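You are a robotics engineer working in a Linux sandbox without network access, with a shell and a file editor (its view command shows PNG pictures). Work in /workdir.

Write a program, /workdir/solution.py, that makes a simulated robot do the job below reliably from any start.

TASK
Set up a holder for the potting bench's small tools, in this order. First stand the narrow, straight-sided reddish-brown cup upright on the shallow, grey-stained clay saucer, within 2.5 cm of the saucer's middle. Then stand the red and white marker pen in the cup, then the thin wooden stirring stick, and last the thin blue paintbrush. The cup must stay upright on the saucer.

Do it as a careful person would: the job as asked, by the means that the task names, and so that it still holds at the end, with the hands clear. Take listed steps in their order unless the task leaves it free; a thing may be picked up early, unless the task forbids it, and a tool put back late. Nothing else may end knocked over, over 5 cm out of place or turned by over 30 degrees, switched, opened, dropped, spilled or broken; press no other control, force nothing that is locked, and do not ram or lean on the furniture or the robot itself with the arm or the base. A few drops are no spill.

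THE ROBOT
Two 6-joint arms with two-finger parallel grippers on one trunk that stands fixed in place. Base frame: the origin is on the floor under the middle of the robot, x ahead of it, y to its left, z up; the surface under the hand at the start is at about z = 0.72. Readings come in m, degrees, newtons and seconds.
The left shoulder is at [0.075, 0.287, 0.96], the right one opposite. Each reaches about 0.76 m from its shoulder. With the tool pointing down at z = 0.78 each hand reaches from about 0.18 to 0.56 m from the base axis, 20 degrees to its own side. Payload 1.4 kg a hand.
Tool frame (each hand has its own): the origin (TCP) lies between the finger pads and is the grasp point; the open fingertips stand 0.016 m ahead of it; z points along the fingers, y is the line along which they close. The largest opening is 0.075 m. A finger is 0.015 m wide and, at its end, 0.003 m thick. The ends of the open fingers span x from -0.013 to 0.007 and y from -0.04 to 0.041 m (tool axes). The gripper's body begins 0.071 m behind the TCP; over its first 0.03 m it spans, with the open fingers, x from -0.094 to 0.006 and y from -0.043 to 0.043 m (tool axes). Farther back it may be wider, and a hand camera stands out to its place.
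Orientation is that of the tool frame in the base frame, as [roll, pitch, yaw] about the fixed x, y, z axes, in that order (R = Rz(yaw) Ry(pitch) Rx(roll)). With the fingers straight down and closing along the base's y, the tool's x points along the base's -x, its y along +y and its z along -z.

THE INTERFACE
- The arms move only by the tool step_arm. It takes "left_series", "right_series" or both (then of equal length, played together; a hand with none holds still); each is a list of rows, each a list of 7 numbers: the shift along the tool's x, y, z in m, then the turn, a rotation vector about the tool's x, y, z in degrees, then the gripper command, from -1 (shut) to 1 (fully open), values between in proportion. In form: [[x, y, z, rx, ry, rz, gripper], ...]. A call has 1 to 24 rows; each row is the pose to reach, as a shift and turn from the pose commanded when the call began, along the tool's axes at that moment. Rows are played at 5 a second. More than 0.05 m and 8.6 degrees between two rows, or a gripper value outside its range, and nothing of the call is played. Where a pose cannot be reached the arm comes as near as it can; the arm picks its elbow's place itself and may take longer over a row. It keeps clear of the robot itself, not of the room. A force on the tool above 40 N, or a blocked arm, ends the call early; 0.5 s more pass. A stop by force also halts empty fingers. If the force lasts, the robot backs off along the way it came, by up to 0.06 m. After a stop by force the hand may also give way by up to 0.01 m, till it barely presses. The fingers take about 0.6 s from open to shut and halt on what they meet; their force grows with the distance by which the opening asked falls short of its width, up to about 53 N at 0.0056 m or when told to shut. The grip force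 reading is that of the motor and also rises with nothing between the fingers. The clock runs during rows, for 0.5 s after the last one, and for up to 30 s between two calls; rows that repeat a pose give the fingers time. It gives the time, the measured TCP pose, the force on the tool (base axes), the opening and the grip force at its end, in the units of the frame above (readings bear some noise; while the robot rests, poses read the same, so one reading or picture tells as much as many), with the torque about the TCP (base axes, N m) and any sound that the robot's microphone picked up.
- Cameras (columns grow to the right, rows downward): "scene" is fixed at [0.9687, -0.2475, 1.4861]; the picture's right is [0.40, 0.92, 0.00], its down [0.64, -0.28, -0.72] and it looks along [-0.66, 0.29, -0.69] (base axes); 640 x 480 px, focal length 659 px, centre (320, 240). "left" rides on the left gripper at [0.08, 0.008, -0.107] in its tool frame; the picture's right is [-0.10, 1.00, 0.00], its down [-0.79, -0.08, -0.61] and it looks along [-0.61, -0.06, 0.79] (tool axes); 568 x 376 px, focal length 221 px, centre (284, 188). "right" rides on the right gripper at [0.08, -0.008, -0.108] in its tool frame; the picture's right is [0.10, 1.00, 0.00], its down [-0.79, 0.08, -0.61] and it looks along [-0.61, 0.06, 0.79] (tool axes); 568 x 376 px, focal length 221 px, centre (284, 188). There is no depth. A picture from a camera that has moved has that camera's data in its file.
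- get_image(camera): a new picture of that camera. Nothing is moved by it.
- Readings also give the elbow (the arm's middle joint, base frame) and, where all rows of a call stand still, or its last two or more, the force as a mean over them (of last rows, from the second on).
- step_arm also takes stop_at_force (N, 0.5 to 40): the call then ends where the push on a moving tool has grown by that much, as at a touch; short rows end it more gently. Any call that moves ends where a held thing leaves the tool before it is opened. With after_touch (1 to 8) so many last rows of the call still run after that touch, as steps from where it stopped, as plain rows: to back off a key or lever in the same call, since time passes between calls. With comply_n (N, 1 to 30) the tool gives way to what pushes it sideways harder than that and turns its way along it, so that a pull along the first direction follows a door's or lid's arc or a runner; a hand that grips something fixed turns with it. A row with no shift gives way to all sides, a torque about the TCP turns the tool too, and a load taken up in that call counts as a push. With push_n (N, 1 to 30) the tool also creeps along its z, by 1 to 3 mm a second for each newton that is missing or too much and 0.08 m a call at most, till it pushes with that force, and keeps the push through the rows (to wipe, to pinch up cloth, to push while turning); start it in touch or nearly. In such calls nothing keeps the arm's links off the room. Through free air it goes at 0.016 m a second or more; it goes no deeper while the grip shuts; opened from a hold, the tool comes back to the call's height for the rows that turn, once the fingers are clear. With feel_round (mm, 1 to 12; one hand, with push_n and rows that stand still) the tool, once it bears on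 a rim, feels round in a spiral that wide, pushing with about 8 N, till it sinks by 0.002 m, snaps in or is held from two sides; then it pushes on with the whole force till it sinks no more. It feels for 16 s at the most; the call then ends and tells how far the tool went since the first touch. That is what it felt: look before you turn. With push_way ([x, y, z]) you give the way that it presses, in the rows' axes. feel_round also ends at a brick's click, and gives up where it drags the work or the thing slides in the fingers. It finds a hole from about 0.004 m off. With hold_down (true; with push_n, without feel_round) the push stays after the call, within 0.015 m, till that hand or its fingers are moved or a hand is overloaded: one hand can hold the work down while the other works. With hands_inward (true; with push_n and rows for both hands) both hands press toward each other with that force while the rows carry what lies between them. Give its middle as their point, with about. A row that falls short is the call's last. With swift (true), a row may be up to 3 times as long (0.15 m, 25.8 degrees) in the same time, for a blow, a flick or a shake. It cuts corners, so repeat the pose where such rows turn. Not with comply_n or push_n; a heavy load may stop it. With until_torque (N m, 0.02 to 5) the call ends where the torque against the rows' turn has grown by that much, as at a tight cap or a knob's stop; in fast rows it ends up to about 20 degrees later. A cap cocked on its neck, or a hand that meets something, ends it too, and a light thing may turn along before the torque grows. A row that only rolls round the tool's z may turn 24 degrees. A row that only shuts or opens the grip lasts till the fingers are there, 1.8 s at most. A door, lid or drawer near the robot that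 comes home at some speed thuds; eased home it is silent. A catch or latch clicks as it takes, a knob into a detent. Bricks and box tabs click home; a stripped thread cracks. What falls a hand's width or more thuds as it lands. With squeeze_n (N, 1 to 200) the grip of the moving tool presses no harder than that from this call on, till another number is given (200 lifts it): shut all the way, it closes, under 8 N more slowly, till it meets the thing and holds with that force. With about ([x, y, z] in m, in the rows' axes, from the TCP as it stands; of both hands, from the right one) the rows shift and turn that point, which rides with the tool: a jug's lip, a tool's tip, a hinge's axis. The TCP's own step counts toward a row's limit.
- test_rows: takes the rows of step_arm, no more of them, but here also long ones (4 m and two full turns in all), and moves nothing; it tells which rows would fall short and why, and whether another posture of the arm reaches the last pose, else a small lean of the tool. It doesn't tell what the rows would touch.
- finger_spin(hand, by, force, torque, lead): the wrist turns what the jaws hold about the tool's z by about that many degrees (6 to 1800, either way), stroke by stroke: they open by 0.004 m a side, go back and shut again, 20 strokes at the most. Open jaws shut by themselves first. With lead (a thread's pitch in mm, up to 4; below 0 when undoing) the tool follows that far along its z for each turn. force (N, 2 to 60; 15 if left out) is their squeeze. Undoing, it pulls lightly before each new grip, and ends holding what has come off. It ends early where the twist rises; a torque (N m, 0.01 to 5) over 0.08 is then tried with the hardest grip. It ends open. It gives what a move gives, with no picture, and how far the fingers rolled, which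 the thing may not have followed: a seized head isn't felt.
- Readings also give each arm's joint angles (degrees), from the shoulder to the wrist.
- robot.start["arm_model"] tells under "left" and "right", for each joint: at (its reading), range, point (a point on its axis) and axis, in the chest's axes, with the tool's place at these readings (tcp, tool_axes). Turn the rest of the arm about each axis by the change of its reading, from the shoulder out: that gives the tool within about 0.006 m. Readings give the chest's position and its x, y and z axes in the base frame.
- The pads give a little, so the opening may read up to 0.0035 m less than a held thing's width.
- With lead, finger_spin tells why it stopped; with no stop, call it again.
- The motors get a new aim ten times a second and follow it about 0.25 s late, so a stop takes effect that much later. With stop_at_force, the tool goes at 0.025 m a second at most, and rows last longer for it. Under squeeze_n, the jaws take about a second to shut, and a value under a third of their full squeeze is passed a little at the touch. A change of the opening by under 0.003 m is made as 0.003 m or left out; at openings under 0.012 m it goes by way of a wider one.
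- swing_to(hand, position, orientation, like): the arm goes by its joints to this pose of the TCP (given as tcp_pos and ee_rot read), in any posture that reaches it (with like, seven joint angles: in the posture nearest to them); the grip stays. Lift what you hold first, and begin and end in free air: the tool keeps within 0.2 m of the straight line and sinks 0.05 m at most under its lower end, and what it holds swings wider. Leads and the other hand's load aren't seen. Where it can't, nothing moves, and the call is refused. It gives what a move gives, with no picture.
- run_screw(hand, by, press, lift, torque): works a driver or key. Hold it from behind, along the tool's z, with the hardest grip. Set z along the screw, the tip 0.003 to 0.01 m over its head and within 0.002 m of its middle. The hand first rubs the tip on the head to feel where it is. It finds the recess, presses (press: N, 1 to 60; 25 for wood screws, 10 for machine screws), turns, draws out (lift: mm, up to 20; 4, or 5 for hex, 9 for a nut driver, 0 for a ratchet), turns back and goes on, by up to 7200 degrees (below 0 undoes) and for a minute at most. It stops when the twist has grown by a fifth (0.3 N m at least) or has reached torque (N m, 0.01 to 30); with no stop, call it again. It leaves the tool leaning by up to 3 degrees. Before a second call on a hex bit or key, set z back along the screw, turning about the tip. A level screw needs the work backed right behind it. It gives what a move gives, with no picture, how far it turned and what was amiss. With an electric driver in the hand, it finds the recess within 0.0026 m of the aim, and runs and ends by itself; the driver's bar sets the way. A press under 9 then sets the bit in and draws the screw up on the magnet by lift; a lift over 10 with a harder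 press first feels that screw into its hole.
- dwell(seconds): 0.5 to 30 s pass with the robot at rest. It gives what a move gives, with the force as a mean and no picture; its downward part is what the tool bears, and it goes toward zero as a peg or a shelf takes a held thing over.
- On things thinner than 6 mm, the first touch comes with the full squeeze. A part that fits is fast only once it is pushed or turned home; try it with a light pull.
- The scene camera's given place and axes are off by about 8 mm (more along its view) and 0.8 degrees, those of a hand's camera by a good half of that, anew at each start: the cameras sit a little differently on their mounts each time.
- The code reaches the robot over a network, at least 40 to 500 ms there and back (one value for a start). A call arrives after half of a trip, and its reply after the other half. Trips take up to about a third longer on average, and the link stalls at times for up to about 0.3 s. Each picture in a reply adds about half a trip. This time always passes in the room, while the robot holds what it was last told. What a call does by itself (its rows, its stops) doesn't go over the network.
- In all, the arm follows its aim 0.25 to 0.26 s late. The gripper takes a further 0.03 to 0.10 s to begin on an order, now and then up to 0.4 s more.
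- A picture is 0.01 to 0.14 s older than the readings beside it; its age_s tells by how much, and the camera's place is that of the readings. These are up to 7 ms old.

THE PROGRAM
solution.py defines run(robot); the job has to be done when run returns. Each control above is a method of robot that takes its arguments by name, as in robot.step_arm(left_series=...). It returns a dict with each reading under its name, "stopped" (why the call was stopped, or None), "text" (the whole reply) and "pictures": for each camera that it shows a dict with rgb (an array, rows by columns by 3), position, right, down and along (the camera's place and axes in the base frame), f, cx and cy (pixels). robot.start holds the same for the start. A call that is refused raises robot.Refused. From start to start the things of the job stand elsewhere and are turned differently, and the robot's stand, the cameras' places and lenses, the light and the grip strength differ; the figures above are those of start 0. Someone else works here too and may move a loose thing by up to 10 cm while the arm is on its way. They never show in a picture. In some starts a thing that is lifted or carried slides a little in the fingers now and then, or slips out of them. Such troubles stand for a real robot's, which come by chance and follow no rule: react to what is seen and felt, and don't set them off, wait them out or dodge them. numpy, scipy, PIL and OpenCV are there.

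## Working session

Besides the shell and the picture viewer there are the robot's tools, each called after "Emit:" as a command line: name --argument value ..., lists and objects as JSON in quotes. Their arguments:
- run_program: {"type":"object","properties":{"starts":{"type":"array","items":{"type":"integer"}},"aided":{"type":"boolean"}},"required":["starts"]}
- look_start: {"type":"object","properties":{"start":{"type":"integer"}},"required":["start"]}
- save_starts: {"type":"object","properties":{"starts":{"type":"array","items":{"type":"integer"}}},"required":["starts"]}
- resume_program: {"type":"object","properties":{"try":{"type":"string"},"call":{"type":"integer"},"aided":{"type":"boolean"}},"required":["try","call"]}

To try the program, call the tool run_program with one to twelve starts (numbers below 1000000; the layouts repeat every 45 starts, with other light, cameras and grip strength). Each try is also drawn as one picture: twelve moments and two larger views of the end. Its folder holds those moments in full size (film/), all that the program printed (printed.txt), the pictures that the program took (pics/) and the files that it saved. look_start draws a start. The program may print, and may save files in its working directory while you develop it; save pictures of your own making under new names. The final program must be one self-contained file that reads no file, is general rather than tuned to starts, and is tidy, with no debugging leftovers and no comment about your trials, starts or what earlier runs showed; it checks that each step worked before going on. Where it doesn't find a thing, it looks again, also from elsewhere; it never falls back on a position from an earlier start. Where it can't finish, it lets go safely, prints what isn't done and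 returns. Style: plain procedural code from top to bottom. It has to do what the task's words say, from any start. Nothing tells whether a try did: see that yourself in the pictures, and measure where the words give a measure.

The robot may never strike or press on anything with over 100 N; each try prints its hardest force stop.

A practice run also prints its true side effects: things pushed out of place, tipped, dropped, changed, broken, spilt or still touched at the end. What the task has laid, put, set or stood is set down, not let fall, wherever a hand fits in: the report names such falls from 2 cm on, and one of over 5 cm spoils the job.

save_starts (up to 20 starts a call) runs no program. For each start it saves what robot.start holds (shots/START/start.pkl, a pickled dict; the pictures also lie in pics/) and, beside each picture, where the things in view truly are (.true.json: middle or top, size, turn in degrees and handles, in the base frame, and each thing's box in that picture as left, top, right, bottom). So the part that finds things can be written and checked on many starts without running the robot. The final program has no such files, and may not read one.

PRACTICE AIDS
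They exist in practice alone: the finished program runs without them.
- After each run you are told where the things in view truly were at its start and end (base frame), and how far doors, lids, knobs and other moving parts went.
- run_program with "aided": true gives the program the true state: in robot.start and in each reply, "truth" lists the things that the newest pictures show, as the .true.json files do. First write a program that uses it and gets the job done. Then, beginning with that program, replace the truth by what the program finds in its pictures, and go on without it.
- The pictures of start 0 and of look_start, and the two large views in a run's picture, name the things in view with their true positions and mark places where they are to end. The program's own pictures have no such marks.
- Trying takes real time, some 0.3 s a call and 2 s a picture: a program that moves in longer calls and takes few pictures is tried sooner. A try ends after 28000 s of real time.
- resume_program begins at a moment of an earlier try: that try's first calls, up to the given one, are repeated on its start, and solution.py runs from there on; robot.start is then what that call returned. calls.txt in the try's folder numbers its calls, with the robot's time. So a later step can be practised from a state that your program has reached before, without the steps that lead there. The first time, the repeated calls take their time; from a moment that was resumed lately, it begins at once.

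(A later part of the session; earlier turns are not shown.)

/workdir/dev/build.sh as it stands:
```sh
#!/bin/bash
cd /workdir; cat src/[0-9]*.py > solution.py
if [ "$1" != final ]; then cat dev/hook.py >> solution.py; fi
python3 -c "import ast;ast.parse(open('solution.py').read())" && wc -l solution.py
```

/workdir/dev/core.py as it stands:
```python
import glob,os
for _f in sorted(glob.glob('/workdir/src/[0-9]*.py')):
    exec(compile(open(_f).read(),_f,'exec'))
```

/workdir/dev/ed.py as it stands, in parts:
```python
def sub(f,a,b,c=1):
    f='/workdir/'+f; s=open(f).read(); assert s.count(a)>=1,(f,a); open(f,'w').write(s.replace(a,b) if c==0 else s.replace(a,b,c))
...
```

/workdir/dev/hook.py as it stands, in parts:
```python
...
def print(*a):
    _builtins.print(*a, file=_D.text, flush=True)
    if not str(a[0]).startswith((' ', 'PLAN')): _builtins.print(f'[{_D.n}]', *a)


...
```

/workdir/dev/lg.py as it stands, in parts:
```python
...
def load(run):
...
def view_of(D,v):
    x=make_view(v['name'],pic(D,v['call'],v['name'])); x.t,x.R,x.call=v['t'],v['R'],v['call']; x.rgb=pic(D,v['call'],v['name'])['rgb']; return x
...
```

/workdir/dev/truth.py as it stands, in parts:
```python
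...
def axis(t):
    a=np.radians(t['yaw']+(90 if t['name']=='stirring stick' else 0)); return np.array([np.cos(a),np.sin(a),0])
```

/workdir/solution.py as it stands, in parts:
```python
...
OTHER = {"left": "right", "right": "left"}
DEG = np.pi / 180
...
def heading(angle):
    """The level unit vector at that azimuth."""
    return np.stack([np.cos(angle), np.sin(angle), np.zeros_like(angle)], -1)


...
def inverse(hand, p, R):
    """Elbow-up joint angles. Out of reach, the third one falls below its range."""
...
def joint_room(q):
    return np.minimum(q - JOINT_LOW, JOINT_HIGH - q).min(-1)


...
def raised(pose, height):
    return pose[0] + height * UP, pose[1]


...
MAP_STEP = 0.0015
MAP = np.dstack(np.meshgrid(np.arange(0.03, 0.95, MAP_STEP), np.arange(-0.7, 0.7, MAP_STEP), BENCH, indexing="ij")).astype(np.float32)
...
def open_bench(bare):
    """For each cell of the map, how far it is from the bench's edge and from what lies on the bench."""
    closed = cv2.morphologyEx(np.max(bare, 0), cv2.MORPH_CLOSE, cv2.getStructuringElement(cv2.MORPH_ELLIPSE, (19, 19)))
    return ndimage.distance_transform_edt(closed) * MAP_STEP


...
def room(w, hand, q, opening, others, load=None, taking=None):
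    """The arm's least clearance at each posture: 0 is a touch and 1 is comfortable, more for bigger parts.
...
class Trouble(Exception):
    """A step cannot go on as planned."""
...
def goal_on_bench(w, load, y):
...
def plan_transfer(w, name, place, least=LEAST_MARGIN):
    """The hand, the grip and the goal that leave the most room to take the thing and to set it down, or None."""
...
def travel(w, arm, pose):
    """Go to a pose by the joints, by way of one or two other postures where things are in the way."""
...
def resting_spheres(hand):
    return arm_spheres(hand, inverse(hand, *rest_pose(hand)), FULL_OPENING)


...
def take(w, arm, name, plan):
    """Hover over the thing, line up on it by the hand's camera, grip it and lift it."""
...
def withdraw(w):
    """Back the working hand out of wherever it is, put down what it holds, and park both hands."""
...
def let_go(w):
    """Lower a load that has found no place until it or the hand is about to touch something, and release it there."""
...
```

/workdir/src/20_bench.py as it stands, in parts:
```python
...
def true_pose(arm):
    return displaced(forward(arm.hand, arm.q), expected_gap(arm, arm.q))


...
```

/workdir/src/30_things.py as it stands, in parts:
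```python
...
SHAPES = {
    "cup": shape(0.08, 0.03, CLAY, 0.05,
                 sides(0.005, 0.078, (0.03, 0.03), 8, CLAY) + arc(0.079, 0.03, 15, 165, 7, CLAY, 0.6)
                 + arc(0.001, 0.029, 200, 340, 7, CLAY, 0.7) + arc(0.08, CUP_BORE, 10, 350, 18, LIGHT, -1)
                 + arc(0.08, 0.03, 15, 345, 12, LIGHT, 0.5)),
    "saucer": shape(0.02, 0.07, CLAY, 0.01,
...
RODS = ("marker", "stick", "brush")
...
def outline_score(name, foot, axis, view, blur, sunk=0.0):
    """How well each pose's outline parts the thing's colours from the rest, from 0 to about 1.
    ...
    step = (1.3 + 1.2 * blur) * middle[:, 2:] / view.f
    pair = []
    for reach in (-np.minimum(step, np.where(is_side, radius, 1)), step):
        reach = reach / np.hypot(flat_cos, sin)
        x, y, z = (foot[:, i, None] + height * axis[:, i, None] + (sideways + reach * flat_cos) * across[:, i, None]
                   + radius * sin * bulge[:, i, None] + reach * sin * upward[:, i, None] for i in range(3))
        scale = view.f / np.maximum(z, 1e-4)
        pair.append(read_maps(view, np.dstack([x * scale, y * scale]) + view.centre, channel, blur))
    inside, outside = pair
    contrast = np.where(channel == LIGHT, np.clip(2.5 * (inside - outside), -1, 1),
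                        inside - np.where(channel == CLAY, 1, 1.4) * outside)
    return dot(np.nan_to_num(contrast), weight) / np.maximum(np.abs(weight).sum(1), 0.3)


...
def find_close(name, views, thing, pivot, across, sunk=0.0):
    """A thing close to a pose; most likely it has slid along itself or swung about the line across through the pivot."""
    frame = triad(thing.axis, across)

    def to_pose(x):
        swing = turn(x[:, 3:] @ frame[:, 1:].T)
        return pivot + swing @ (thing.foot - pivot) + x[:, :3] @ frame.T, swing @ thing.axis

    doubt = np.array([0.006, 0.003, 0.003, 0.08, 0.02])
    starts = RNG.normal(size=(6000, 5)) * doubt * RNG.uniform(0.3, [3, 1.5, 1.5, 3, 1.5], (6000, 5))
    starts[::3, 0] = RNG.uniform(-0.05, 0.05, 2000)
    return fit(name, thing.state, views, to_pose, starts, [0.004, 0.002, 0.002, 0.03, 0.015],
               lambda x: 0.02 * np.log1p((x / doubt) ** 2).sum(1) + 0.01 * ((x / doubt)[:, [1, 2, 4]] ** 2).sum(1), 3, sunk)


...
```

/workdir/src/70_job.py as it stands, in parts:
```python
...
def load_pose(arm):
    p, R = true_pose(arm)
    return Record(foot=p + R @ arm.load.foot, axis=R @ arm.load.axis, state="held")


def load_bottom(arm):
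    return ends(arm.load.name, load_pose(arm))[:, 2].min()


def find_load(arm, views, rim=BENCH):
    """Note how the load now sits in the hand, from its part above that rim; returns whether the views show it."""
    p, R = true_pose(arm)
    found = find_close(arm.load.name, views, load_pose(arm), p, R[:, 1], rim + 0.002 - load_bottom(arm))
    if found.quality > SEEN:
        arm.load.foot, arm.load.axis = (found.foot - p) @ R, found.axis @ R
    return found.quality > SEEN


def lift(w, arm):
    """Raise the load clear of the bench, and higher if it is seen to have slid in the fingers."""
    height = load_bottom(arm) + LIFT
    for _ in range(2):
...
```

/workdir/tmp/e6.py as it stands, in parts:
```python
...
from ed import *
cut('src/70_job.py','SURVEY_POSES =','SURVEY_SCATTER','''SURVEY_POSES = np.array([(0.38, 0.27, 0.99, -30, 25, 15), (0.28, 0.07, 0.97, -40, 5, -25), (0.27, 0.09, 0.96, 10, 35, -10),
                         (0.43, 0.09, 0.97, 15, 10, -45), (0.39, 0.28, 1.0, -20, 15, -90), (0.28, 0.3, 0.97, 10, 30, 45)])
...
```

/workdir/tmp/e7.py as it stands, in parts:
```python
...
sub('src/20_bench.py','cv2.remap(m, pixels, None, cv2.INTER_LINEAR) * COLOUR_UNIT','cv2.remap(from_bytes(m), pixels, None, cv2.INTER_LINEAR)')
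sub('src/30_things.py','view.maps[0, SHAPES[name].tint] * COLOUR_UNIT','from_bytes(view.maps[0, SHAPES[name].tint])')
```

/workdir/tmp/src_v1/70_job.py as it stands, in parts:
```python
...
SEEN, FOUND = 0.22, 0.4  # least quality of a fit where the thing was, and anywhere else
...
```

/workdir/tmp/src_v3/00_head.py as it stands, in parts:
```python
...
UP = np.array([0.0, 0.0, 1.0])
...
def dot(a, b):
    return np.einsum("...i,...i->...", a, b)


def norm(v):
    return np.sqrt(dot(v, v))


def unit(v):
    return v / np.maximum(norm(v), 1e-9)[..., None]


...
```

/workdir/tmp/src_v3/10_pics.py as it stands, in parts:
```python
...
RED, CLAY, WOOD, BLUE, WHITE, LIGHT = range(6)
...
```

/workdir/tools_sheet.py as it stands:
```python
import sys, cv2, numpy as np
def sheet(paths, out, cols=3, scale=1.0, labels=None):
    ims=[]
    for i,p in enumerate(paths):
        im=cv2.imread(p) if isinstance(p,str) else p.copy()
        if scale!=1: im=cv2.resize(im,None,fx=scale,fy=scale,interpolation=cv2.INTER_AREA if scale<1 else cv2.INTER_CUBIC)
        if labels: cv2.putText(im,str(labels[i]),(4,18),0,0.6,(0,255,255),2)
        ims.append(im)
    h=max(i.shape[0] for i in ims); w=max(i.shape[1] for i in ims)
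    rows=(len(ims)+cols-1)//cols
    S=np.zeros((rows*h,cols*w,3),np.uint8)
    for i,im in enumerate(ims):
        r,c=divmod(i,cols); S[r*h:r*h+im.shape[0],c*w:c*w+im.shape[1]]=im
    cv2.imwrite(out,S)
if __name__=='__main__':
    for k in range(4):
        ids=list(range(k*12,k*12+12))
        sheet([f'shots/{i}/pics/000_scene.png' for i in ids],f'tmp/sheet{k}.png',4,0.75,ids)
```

View /workdir/tmp/a.png

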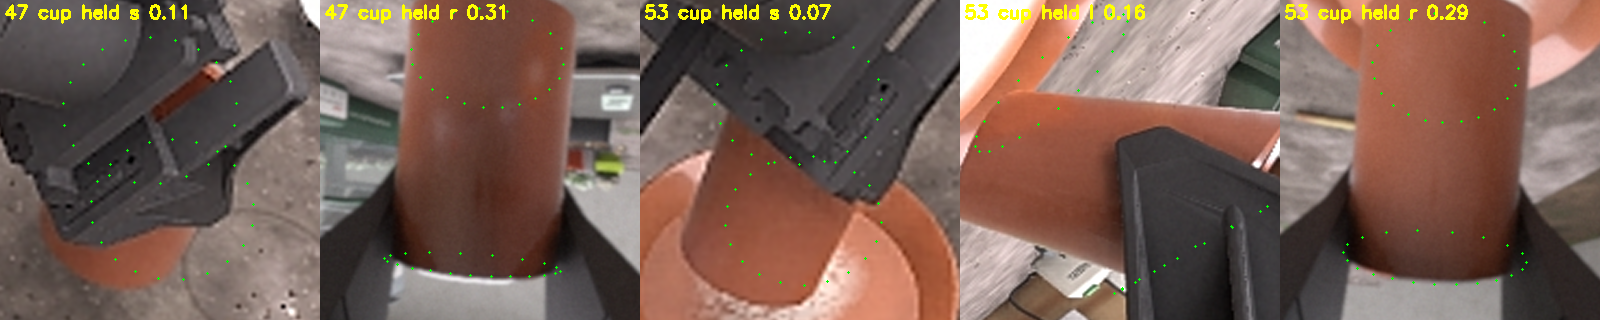

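View /workdir/tmp/b.png

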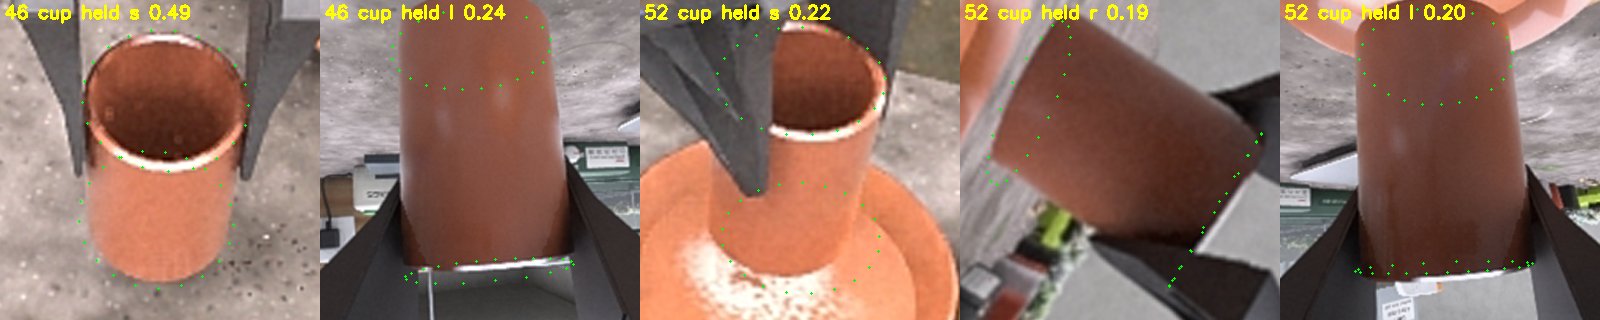

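```bash
cd /workdir; cat dev/ed.py; cat > dev/t_cup.py <<'E'
import sys; sys.path.insert(0,'/workdir/dev')
from lg import *
import core
rng=np.random.default_rng(1)
out=[]
for d in sorted(glob.glob('/workdir/runs/010_*'))[int(sys.argv[1])::2]:
    D=load(d)
    for f in D['fits']:
        if f['name']=='cup' and f['state']=='held' and f['truth'] and f['truth'].get('tilt',0)<=2:
            views=[view_of(D,v) for v in f['views']]
            c=np.array(f['truth']['centre'])
            own=f['views'][-1]; across=unit(own['R'][:,0]*[1,1,0])
            sunk=0 if len(views)==2 else 0.742-(c[2]-0.04)
            s=''
            for slid in (0,0.012):
                prior=Record(foot=c-0.04*UP+rng.normal(size=3)*0.001+slid*UP,axis=UP.copy(),state='held')
                r=find_close('cup',views,prior,c+0.01*UP,across,sunk-slid)
                s+=f" | q{r.quality:.2f} tot{r.total:.2f} err{((r.foot+0.04*r.axis-c)*1000).round().astype(int)} tilt{np.degrees(np.arccos(r.axis[2])):.0f}"
            print(d[-8:],f['n'],len(views),s,flush=True)
    del D
E
(python3 dev/t_cup.py 0 > tmp/c0.txt &  python3 dev/t_cup.py 1 > tmp/c1.txt; wait); cat tmp/c0.txt tmp/c1.txt
```

```text
def sub(f,a,b,c=1):
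    f='/workdir/'+f; s=open(f).read(); assert s.count(a)>=1,(f,a); open(f,'w').write(s.replace(a,b) if c==0 else s.replace(a,b,c))
def cut(f,a,b,new):
    f='/workdir/'+f; s=open(f).read(); i=s.index(a); j=s.index(b,i) if b else len(s); open(f,'w').write(s[:i]+new+s[j:])
start100 45 2  | q0.36 tot0.67 err[ 1 -1  0] tilt2 | q0.36 tot0.63 err[ 1 -1  0] tilt2
start100 52 3  | q0.31 tot0.49 err[4 0 0] tilt1 | q0.36 tot0.53 err[2 2 0] tilt0
start100 57 3  | q0.33 tot0.45 err[2 2 0] tilt2 | q0.33 tot0.44 err[3 0 2] tilt9
start100 61 3  | q0.31 tot0.43 err[ 1 -1  0] tilt1 | q0.32 tot0.44 err[3 0 0] tilt0
start103 47 2  | q0.28 tot0.29 err[-2  0  6] tilt12 | q0.28 tot0.29 err[-2  0  6] tilt12
start103 107 2  | q0.34 tot0.55 err[ 1 -1  2] tilt5 | q0.33 tot0.51 err[ 2 -1  2] tilt5
start103 119 3  | q0.29 tot0.50 err[ 1  1 -1] tilt4 | q0.29 tot0.47 err[ 1  1 -1] tilt4
start103 123 3  | q0.31 tot0.40 err[3 1 0] tilt3 | q0.33 tot0.45 err[2 1 0] tilt0
start109 46 2  | q0.58 tot0.74 err[ 0  1 -1] tilt0 | q0.59 tot0.72 err[ 0  1 -1] tilt0
start109 52 3  | q0.48 tot0.79 err[3 1 0] tilt3 | q0.48 tot0.70 err[ 2 -1  4] tilt3
_start93 46 2  | q0.50 tot0.63 err[ 5 -3  3] tilt1 | q0.51 tot0.61 err[ 5 -3  4] tilt1
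_start93 52 3  | q0.35 tot0.65 err[ 0  1 -2] tilt2 | q0.35 tot0.61 err[ 0  1 -2] tilt2
_start93 106 2  | q0.39 tot0.56 err[ 2 -1  0] tilt2 | q0.40 tot0.56 err[ 2 -1  0] tilt2
_start93 113 3  | q0.32 tot0.74 err[ 3 -2  0] tilt4 | q0.32 tot0.72 err[ 3 -2  0] tilt4
_start93 118 3  | q0.30 tot0.74 err[ 4 -1 -1] tilt0 | q0.32 tot0.68 err[ 4 -1 -1] tilt0
_start93 122 3  | q0.32 tot0.76 err[ 4 -1 -1] tilt1 | q0.38 tot0.81 err[ 2  0 -1] tilt1
start102 47 2  | q0.45 tot0.63 err[ 0  1 -1] tilt1 | q0.46 tot0.60 err[-1  1 -1] tilt1
start102 52 3  | q0.50 tot0.82 err[ 1  1 -1] tilt1 | q0.51 tot0.79 err[ 1  1 -1] tilt1
start102 62 3  | q0.54 tot0.82 err[ 2 -1  0] tilt1 | q0.51 tot0.81 err[ 2 -1 -1] tilt0
start107 45 2  | q0.40 tot0.65 err[ 2 -2  1] tilt6 | q0.41 tot0.63 err[ 3 -2  1] tilt6
start107 56 3  | q0.51 tot1.20 err[ 1 -1  0] tilt1 | q0.51 tot1.19 err[ 1 -1  0] tilt1
start107 60 3  | q0.51 tot1.10 err[0 0 0] tilt1 | q0.46 tot1.06 err[0 0 0] tilt1
start110 46 2  | q0.28 tot0.42 err[0 0 1] tilt2 | q0.28 tot0.39 err[0 0 1] tilt2
start110 63 2  | q0.30 tot0.52 err[0 0 2] tilt3 | q0.30 tot0.50 err[0 0 2] tilt3
_start97 78 2  | q0.50 tot0.83 err[2 2 1] tilt2 | q0.50 tot0.78 err[2 2 1] tilt2
_start97 84 3  | q0.56 tot1.04 err[1 1 0] tilt1 | q0.58 tot1.00 err[0 0 0] tilt4
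```

```bash
cd /workdir; cp -r src tmp/src_v4; python3 - <<'E'
import sys; sys.path.insert(0,'dev')
from ed import *
sub('src/30_things.py','''    inside, outside = pair
    contrast = np.where(channel == LIGHT, np.clip(2.5 * (inside - outside), -1, 1),
''','''    inside, outside = pair
    over_rim = np.clip(-5 * dot(axis, unit(foot + SHAPES[name].length * axis)) - 0.5, 0, 1)[:, None]
    contrast = np.where(channel == LIGHT, over_rim * np.clip(2.5 * (inside - outside), -1, 1),
''')
sub('src/30_things.py','''    doubt = np.array([0.006, 0.003, 0.003, 0.08, 0.02])
''','''    doubt = np.array([0.006, 0.003, 0.003, 0.08 if name in RODS else 0.02, 0.02])
    firm = np.array([0, 1, 1, name not in RODS, 1])
''')
sub('src/30_things.py','''               lambda x: 0.02 * np.log1p((x / doubt) ** 2).sum(1) + 0.01 * ((x / doubt)[:, [1, 2, 4]] ** 2).sum(1), 3, sunk)''',
'''               lambda x: 0.02 * np.log1p((x / doubt) ** 2).sum(1) + 0.01 * (x / doubt) ** 2 @ firm, 3, sunk)''')
E
(python3 dev/t_cup.py 0 > tmp/c0.txt &  python3 dev/t_cup.py 1 > tmp/c1.txt; wait); cat tmp/c0.txt tmp/c1.txt
```

```text
start100 45 2  | q0.34 tot0.50 err[ 1 -1  0] tilt1 | q0.35 tot0.46 err[ 1 -1  0] tilt1
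start100 52 3  | q0.24 tot0.40 err[ 2  2 -1] tilt1 | q0.24 tot0.37 err[ 2  2 -1] tilt1
start100 57 3  | q0.23 tot0.32 err[ 2  2 -1] tilt1 | q0.23 tot0.29 err[ 2  2 -1] tilt1
start100 61 3  | q0.17 tot0.20 err[ 2 -1 -1] tilt0 | q0.21 tot0.27 err[ 2  0 -1] tilt0
start103 47 2  | q0.15 tot0.20 err[0 0 1] tilt1 | q0.15 tot0.21 err[2 0 1] tilt1
start103 107 2  | q0.18 tot0.34 err[ 4 -1  0] tilt0 | q0.19 tot0.30 err[ 4 -1  0] tilt0
start103 119 3  | q0.19 tot0.38 err[3 0 0] tilt1 | q0.19 tot0.35 err[3 0 0] tilt0
start103 123 3  | q0.20 tot0.32 err[4 1 0] tilt0 | q0.22 tot0.34 err[3 1 0] tilt1
start109 46 2  | q0.58 tot0.71 err[ 0  1 -1] tilt0 | q0.58 tot0.68 err[ 0  1 -1] tilt0
start109 52 3  | q0.52 tot0.73 err[ 2 -1  1] tilt1 | q0.53 tot0.70 err[ 0 -1  1] tilt1
_start93 46 2  | q0.56 tot0.65 err[ 3 -1 -1] tilt1 | q0.56 tot0.60 err[ 3 -1 -1] tilt1
_start93 52 3  | q0.34 tot0.59 err[ 0  1 -2] tilt1 | q0.35 tot0.54 err[ 2 -3  1] tilt0
_start93 106 2  | q0.24 tot0.40 err[ 2 -2 -1] tilt0 | q0.24 tot0.40 err[ 2 -2 -1] tilt0
_start93 113 3  | q0.32 tot0.51 err[ 2 -3  2] tilt1 | q0.32 tot0.52 err[ 2 -3  3] tilt1
_start93 118 3  | q0.24 tot0.51 err[ 4 -1 -1] tilt0 | q0.24 tot0.47 err[ 4 -1 -1] tilt0
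_start93 122 3  | q0.19 tot0.45 err[ 4 -1 -2] tilt0 | q0.20 tot0.50 err[ 3  0 -2] tilt0
start102 47 2  | q0.48 tot0.64 err[-1  1  0] tilt0 | q0.48 tot0.61 err[-1  1  0] tilt0
start102 52 3  | q0.50 tot0.77 err[ 1  1 -1] tilt1 | q0.50 tot0.74 err[ 1  1 -1] tilt1
start102 62 3  | q0.54 tot0.72 err[ 3 -1  0] tilt0 | q0.50 tot0.70 err[ 2 -1 -1] tilt0
start107 45 2  | q0.27 tot0.46 err[ 1  0 -1] tilt0 | q0.27 tot0.41 err[ 1  0 -1] tilt0
start107 56 3  | q0.52 tot1.05 err[ 1 -1  0] tilt1 | q0.52 tot1.04 err[ 1 -1  0] tilt1
start107 60 3  | q0.50 tot0.94 err[0 0 0] tilt1 | q0.46 tot0.92 err[ 0  0 -1] tilt0
start110 46 2  | q0.29 tot0.39 err[-2 -1  1] tilt0 | q0.29 tot0.36 err[-2 -1  1] tilt0
start110 63 2  | q0.28 tot0.41 err[ 2 -1  1] tilt0 | q0.28 tot0.38 err[ 1 -1  2] tilt0
_start97 78 2  | q0.43 tot0.66 err[ 1 -1 -1] tilt0 | q0.43 tot0.62 err[ 1 -1 -1] tilt0
_start97 84 3  | q0.57 tot0.84 err[1 1 0] tilt1 | q0.58 tot0.80 err[1 1 0] tilt1
```

```bash
cd /workdir; python3 - <<'E'
import sys; sys.path.insert(0,'dev')
from ed import *
sub('src/70_job.py','''    """Note how the load now sits in the hand, from its part above that rim; returns whether the views show it."""
    p, R = true_pose(arm)
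    found = find_close(arm.load.name, views, load_pose(arm), p, R[:, 1], rim + 0.002 - load_bottom(arm))
    if found.quality > SEEN:
        arm.load.foot, arm.load.axis = (found.foot - p) @ R, found.axis @ R
    return found.quality > SEEN
''','''    """Note how the load now sits in the hand, from its part above that rim; returns whether the views show it.

    The fingers hide much of the cup, and it has the saucer's colour, so less of its outline will do.
    """
    p, R = true_pose(arm)
    found = find_close(arm.load.name, views, load_pose(arm), p, R[:, 1], rim + 0.002 - load_bottom(arm))
    seen = found.quality > (SEEN if arm.load.name in RODS else SEEN / 3)
    if seen:
        arm.load.foot, arm.load.axis = (found.foot - p) @ R, found.axis @ R
    return seen
''')
E
cat > dev/t_q.py <<'E'
import sys; sys.path.insert(0,'/workdir/dev')
from lg import *
for d in sorted(glob.glob('/workdir/runs/010_*'))[int(sys.argv[1])::2]:
    D=load(d); best={}
    for f in D['fits']:
        if f['name'] in('cup','saucer') and f['state']=='standing' and len(f['views'])<=3 and f['truth'] and norm((f['foot']-f['truth']['centre'])[:2])<0.01:
            best.setdefault((f['n'],f['name']),f)
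    s=[]
    for k,f in best.items():
        q=[outline_score(f['name'],f['foot'][None],f['axis'][None],view_of(D,v),0)[0] for v in f['views']]
        s.append((round(float(max(q)),2),round(float(f['q']),2),k[0],k[1][0]))
    print(d[-8:],sorted(s)[:5],flush=True)
E
(python3 dev/t_q.py 0 > tmp/c0.txt &  python3 dev/t_q.py 1 > tmp/c1.txt; wait); cat tmp/c0.txt tmp/c1.txt
```

```text
start100 [(0.3, 0.3, 198, 'c'), (0.3, 0.3, 204, 'c'), (0.31, 0.31, 164, 'c'), (0.31, 0.31, 193, 'c'), (0.31, 0.32, 67, 'c')]
start103 [(0.19, 0.33, 42, 'c'), (0.35, 0.35, 202, 'c'), (0.35, 0.35, 206, 'c'), (0.35, 0.35, 248, 'c'), (0.38, 0.38, 286, 'c')]
start109 [(0.36, 0.36, 228, 'c'), (0.41, 0.41, 188, 'c'), (0.43, 0.43, 104, 'c'), (0.43, 0.43, 223, 'c'), (0.44, 0.46, 99, 'c')]
_start93 [(0.33, 0.47, 271, 'c'), (0.34, 0.34, 235, 'c'), (0.34, 0.34, 240, 'c'), (0.34, 0.47, 260, 'c'), (0.34, 0.48, 267, 'c')]
start102 [(0.37, 0.37, 62, 's'), (0.4, 0.4, 143, 'c'), (0.41, 0.41, 188, 'c'), (0.43, 0.43, 148, 'c'), (0.46, 0.46, 138, 'c')]
start107 [(0.51, 0.51, 105, 'c'), (0.51, 0.51, 229, 'c'), (0.53, 0.53, 220, 'c'), (0.53, 0.53, 225, 'c'), (0.54, 0.54, 151, 'c')]
start110 [(0.35, 0.35, 73, 'c'), (0.35, 0.42, 41, 'c'), (0.35, 0.45, 176, 'c'), (0.36, 0.43, 180, 'c'), (0.36, 0.44, 171, 'c')]
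_start97 [(0.38, 0.38, 416, 'c'), (0.39, 0.39, 367, 'c'), (0.43, 0.43, 326, 'c'), (0.43, 0.43, 387, 'c'), (0.44, 0.44, 352, 'c')]
```

```bash
cd /workdir; python3 - <<'E'
import sys; sys.path.insert(0,'dev')
from ed import *
sub('src/30_things.py','''    over_rim = np.clip(-5 * dot(axis, unit(foot + SHAPES[name].length * axis)) - 0.5, 0, 1)[:, None]
    contrast = np.where(channel == LIGHT, over_rim * np.clip''','''    contrast = np.where(channel == LIGHT, np.clip''')
E
(python3 dev/t_cup.py 0 > tmp/c0.txt &  python3 dev/t_cup.py 1 > tmp/c1.txt; wait); cat tmp/c0.txt tmp/c1.txt
```

```text
start100 45 2  | q0.34 tot0.63 err[ 1 -1  0] tilt1 | q0.35 tot0.58 err[ 1 -1  0] tilt1
start100 52 3  | q0.35 tot0.54 err[2 2 0] tilt0 | q0.34 tot0.52 err[3 2 0] tilt1
start100 57 3  | q0.34 tot0.42 err[ 3  1 -1] tilt1 | q0.37 tot0.40 err[ 5  1 -1] tilt2
start100 61 3  | q0.34 tot0.43 err[3 0 0] tilt0 | q0.31 tot0.45 err[1 1 0] tilt1
start103 47 2  | q0.15 tot0.22 err[-4 -1  5] tilt1 | q0.15 tot0.21 err[-2  0  5] tilt0
start103 107 2  | q0.24 tot0.41 err[ 6  0 -1] tilt0 | q0.24 tot0.38 err[ 6  0 -1] tilt0
start103 119 3  | q0.30 tot0.44 err[ 2  2 -1] tilt1 | q0.27 tot0.43 err[3 0 0] tilt1
start103 123 3  | q0.33 tot0.43 err[4 2 0] tilt0 | q0.33 tot0.45 err[2 1 0] tilt0
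start109 46 2  | q0.59 tot0.74 err[ 0  1 -1] tilt0 | q0.58 tot0.71 err[ 0  1 -1] tilt0
start109 52 3  | q0.48 tot0.69 err[ 0 -1 -2] tilt1 | q0.47 tot0.66 err[-1 -1 -2] tilt0
_start93 46 2  | q0.50 tot0.63 err[ 5 -3  3] tilt0 | q0.48 tot0.60 err[ 6 -3  5] tilt0
_start93 52 3  | q0.35 tot0.60 err[ 0  0 -1] tilt2 | q0.36 tot0.56 err[ 0  0 -1] tilt2
_start93 106 2  | q0.37 tot0.52 err[ 2 -2 -1] tilt0 | q0.41 tot0.54 err[ 2 -2  0] tilt1
_start93 113 3  | q0.29 tot0.63 err[ 3 -2  0] tilt2 | q0.29 tot0.60 err[ 3 -2  0] tilt2
_start93 118 3  | q0.29 tot0.74 err[ 4 -1 -1] tilt0 | q0.30 tot0.69 err[ 4 -1 -1] tilt0
_start93 122 3  | q0.31 tot0.74 err[ 4 -1 -1] tilt0 | q0.35 tot0.76 err[ 3  0 -1] tilt1
start102 47 2  | q0.47 tot0.63 err[-1  0 -1] tilt0 | q0.46 tot0.60 err[-1  1 -1] tilt0
start102 52 3  | q0.50 tot0.82 err[ 1  1 -1] tilt1 | q0.50 tot0.78 err[ 1  1 -1] tilt1
start102 62 3  | q0.54 tot0.81 err[ 2 -1 -1] tilt0 | q0.50 tot0.81 err[ 2 -1 -1] tilt0
start107 45 2  | q0.33 tot0.59 err[ 1  0 -1] tilt0 | q0.33 tot0.55 err[ 1  0 -1] tilt0
start107 56 3  | q0.51 tot1.20 err[ 1 -1  0] tilt1 | q0.51 tot1.19 err[ 1 -1  0] tilt1
start107 60 3  | q0.50 tot1.09 err[0 0 0] tilt1 | q0.46 tot1.06 err[0 0 0] tilt0
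start110 46 2  | q0.27 tot0.41 err[-1  0  0] tilt0 | q0.20 tot0.34 err[-2 -2 13] tilt0
start110 63 2  | q0.27 tot0.45 err[ 2 -1  2] tilt0 | q0.27 tot0.44 err[1 0 2] tilt1
_start97 78 2  | q0.43 tot0.78 err[ 1 -1 -1] tilt0 | q0.43 tot0.75 err[ 1 -1 -1] tilt0
_start97 84 3  | q0.56 tot1.03 err[1 1 0] tilt1 | q0.59 tot1.02 err[ 0  0 -1] tilt1
```

```bash
cd /workdir; sed -i 's|SEEN if arm.load.name in RODS else SEEN / 3|SEEN if arm.load.name in RODS else SEEN / 2|' src/70_job.py; ls runs/010_start97 | head; grep -h "Interrupted" runs/0*/printed.txt | sed -E 's/^\[[0-9]+\] //' | sort | uniq -c | sort -rn | head -30; grep -l "Traceback" runs/*/printed.txt; cat runs/010_start97/printed.txt | head -20
```

```text
calls.txt
dev.txt
film
film.png
log.pkl
pics
printed.txt
solution.py
     10 Interrupted: there is no room for the right hand.
      9 Interrupted: the cup is nowhere to be seen.
      8 Interrupted: there is no room for the left hand.
      6 Interrupted: the left camera cannot make out the bench.
      6 Interrupted: the fingers missed the stick.
      5 Interrupted: the cup has moved.
      2 Interrupted: the stick is not to be seen where it should be.
      2 Interrupted: the right arm stopped: stopped in row 7 (right hand): the held thing left the tool; the commanded pose is now the measured one.
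      2 Interrupted: the right arm stopped: stopped in row 10 (right hand): the held thing left the tool; the commanded pose is now the measured one.
      2 Interrupted: the marker has moved.
      2 Interrupted: the left arm stopped: stopped in row 7 (left hand): the held thing left the tool; the commanded pose is now the measured one.
      2 Interrupted: the cup is not to be seen where it should be.
      2 Interrupted: something is in the way of the left hand.
      1 Interrupted: there is no free way for the right hand.
      1 Interrupted: the stick has moved.
      1 Interrupted: the right arm stopped: stopped in row 9 (right hand): the held thing left the tool; the commanded pose is now the measured one.
      1 Interrupted: the right arm stopped: stopped in row 6 (right hand): the held thing left the tool; the commanded pose is now the measured one.
      1 Interrupted: the right arm stopped: stopped in row 4 (right hand): the held thing left the tool; the commanded pose is now the measured one.
      1 Interrupted: the right arm stopped: stopped in row 11 (right hand): the held thing left the tool; the commanded pose is now the measured one.
      1 Interrupted: the right arm stopped: it fell short.
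      1 Interrupted: the left arm stopped: stopped in row 2 (left hand): the held thing left the tool; the commanded pose is now the measured one.
      1 Interrupted: the left arm stopped: stopped in row 12 (left hand): the held thing left the tool; the commanded pose is now the measured one.
      1 Interrupted: the left arm stopped: stopped in row 10 (left hand): the held thing left the tool; the commanded pose is now the measured one.
      1 Interrupted: the left arm stopped: it fell short.
      1 Interrupted: the fingers missed the marker.
      1 Interrupted: the fingers missed the cup.
      1 Interrupted: the cup cannot be made out in the hand.
      1 Interrupted: the cup cannot be brought to the saucer as it is held.
      1 Interrupted: the brush is not to be seen where it should be.
      1 Interrupted: something is in the way of the right hand.
[37] Interrupted: the cup has moved.
[114] Interrupted: the right arm stopped: stopped in row 6 (right hand): the held thing left the tool; the commanded pose is now the measured one.
[157] Interrupted: the right arm stopped: stopped in row 7 (right hand): the held thing left the tool; the commanded pose is now the measured one.
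[216] Interrupted: the right arm stopped: stopped in row 9 (right hand): the held thing left the tool; the commanded pose is now the measured one.
[259] Interrupted: the right arm stopped: stopped in row 10 (right hand): the held thing left the tool; the commanded pose is now the measured one.
[416] The cup stands on the saucer with the three tools in it.
[416] END calls 416 sim 959s real 1420s cpu 227s peak 317MB
```

```bash
cd /workdir; cat > dev/scen.py <<'E'


_S = Record(tipped=False, propped=False)
_do_step = do_step


def do_step(w, name, least):
    global grasp
    rod = RODS[int(1e4 * abs(w.robot.start['left_tcp_pos'][0])) % 3]
    if name == 'cup' and not _S.tipped:
        g = grasp
        def lying(*a):
            load, pose = g(*a); load.state = 'lying'; return load, pose
        grasp = lying
        try:
            plan = plan_transfer(w, 'cup', 'bench')
            if plan:
                w.busy = plan.hand
                take(w, w.arms[plan.hand], 'cup', plan)
        finally:
            grasp = g
        _S.tipped = True
        withdraw(w)
        raise Trouble(f'SCENARIO cup laid on its side {bool(plan)}')
    if name == rod and not _S.propped:
        plan = plan_transfer(w, name, 'bench')
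        w.busy = plan.hand
        arm = w.arms[plan.hand]
        take(w, arm, name, plan)
        _S.propped = True
        best = []
        for a in np.arange(0, 6.28, 0.2):
            for s in (0, np.pi):
                mid = w.things['saucer'].foot[:2] + heading(a)[:2] * (0.045 + SHAPES[name].length / 2)
                pose, _, value = goal_on_bench(w, arm.load, np.r_[a + s, mid])
                q = inverse(arm.hand, *raised(pose, 0.03))
                far = mid + heading(a)[:2] * SHAPES[name].length / 2
                inland = w.open_bench[tuple(((far - MAP[0, 0, :2]) / MAP_STEP).astype(int).clip(0, 600))]
                best.append((min(joint_room(q) / (15 * DEG), room(w, arm.hand, q, 0.03, resting_spheres(OTHER[arm.hand]), arm.load), inland / 0.03), len(best), pose))
        print('SCENARIO margin', max(best)[0])
        travel(w, arm, raised(max(best)[2], 0.06))
        let_go(w)
        raise Trouble(f'SCENARIO {name} propped')
    _do_step(w, name, least)
E
dev/build.sh; cat dev/scen.py >> solution.py
```

```text
1530 solution.py
```

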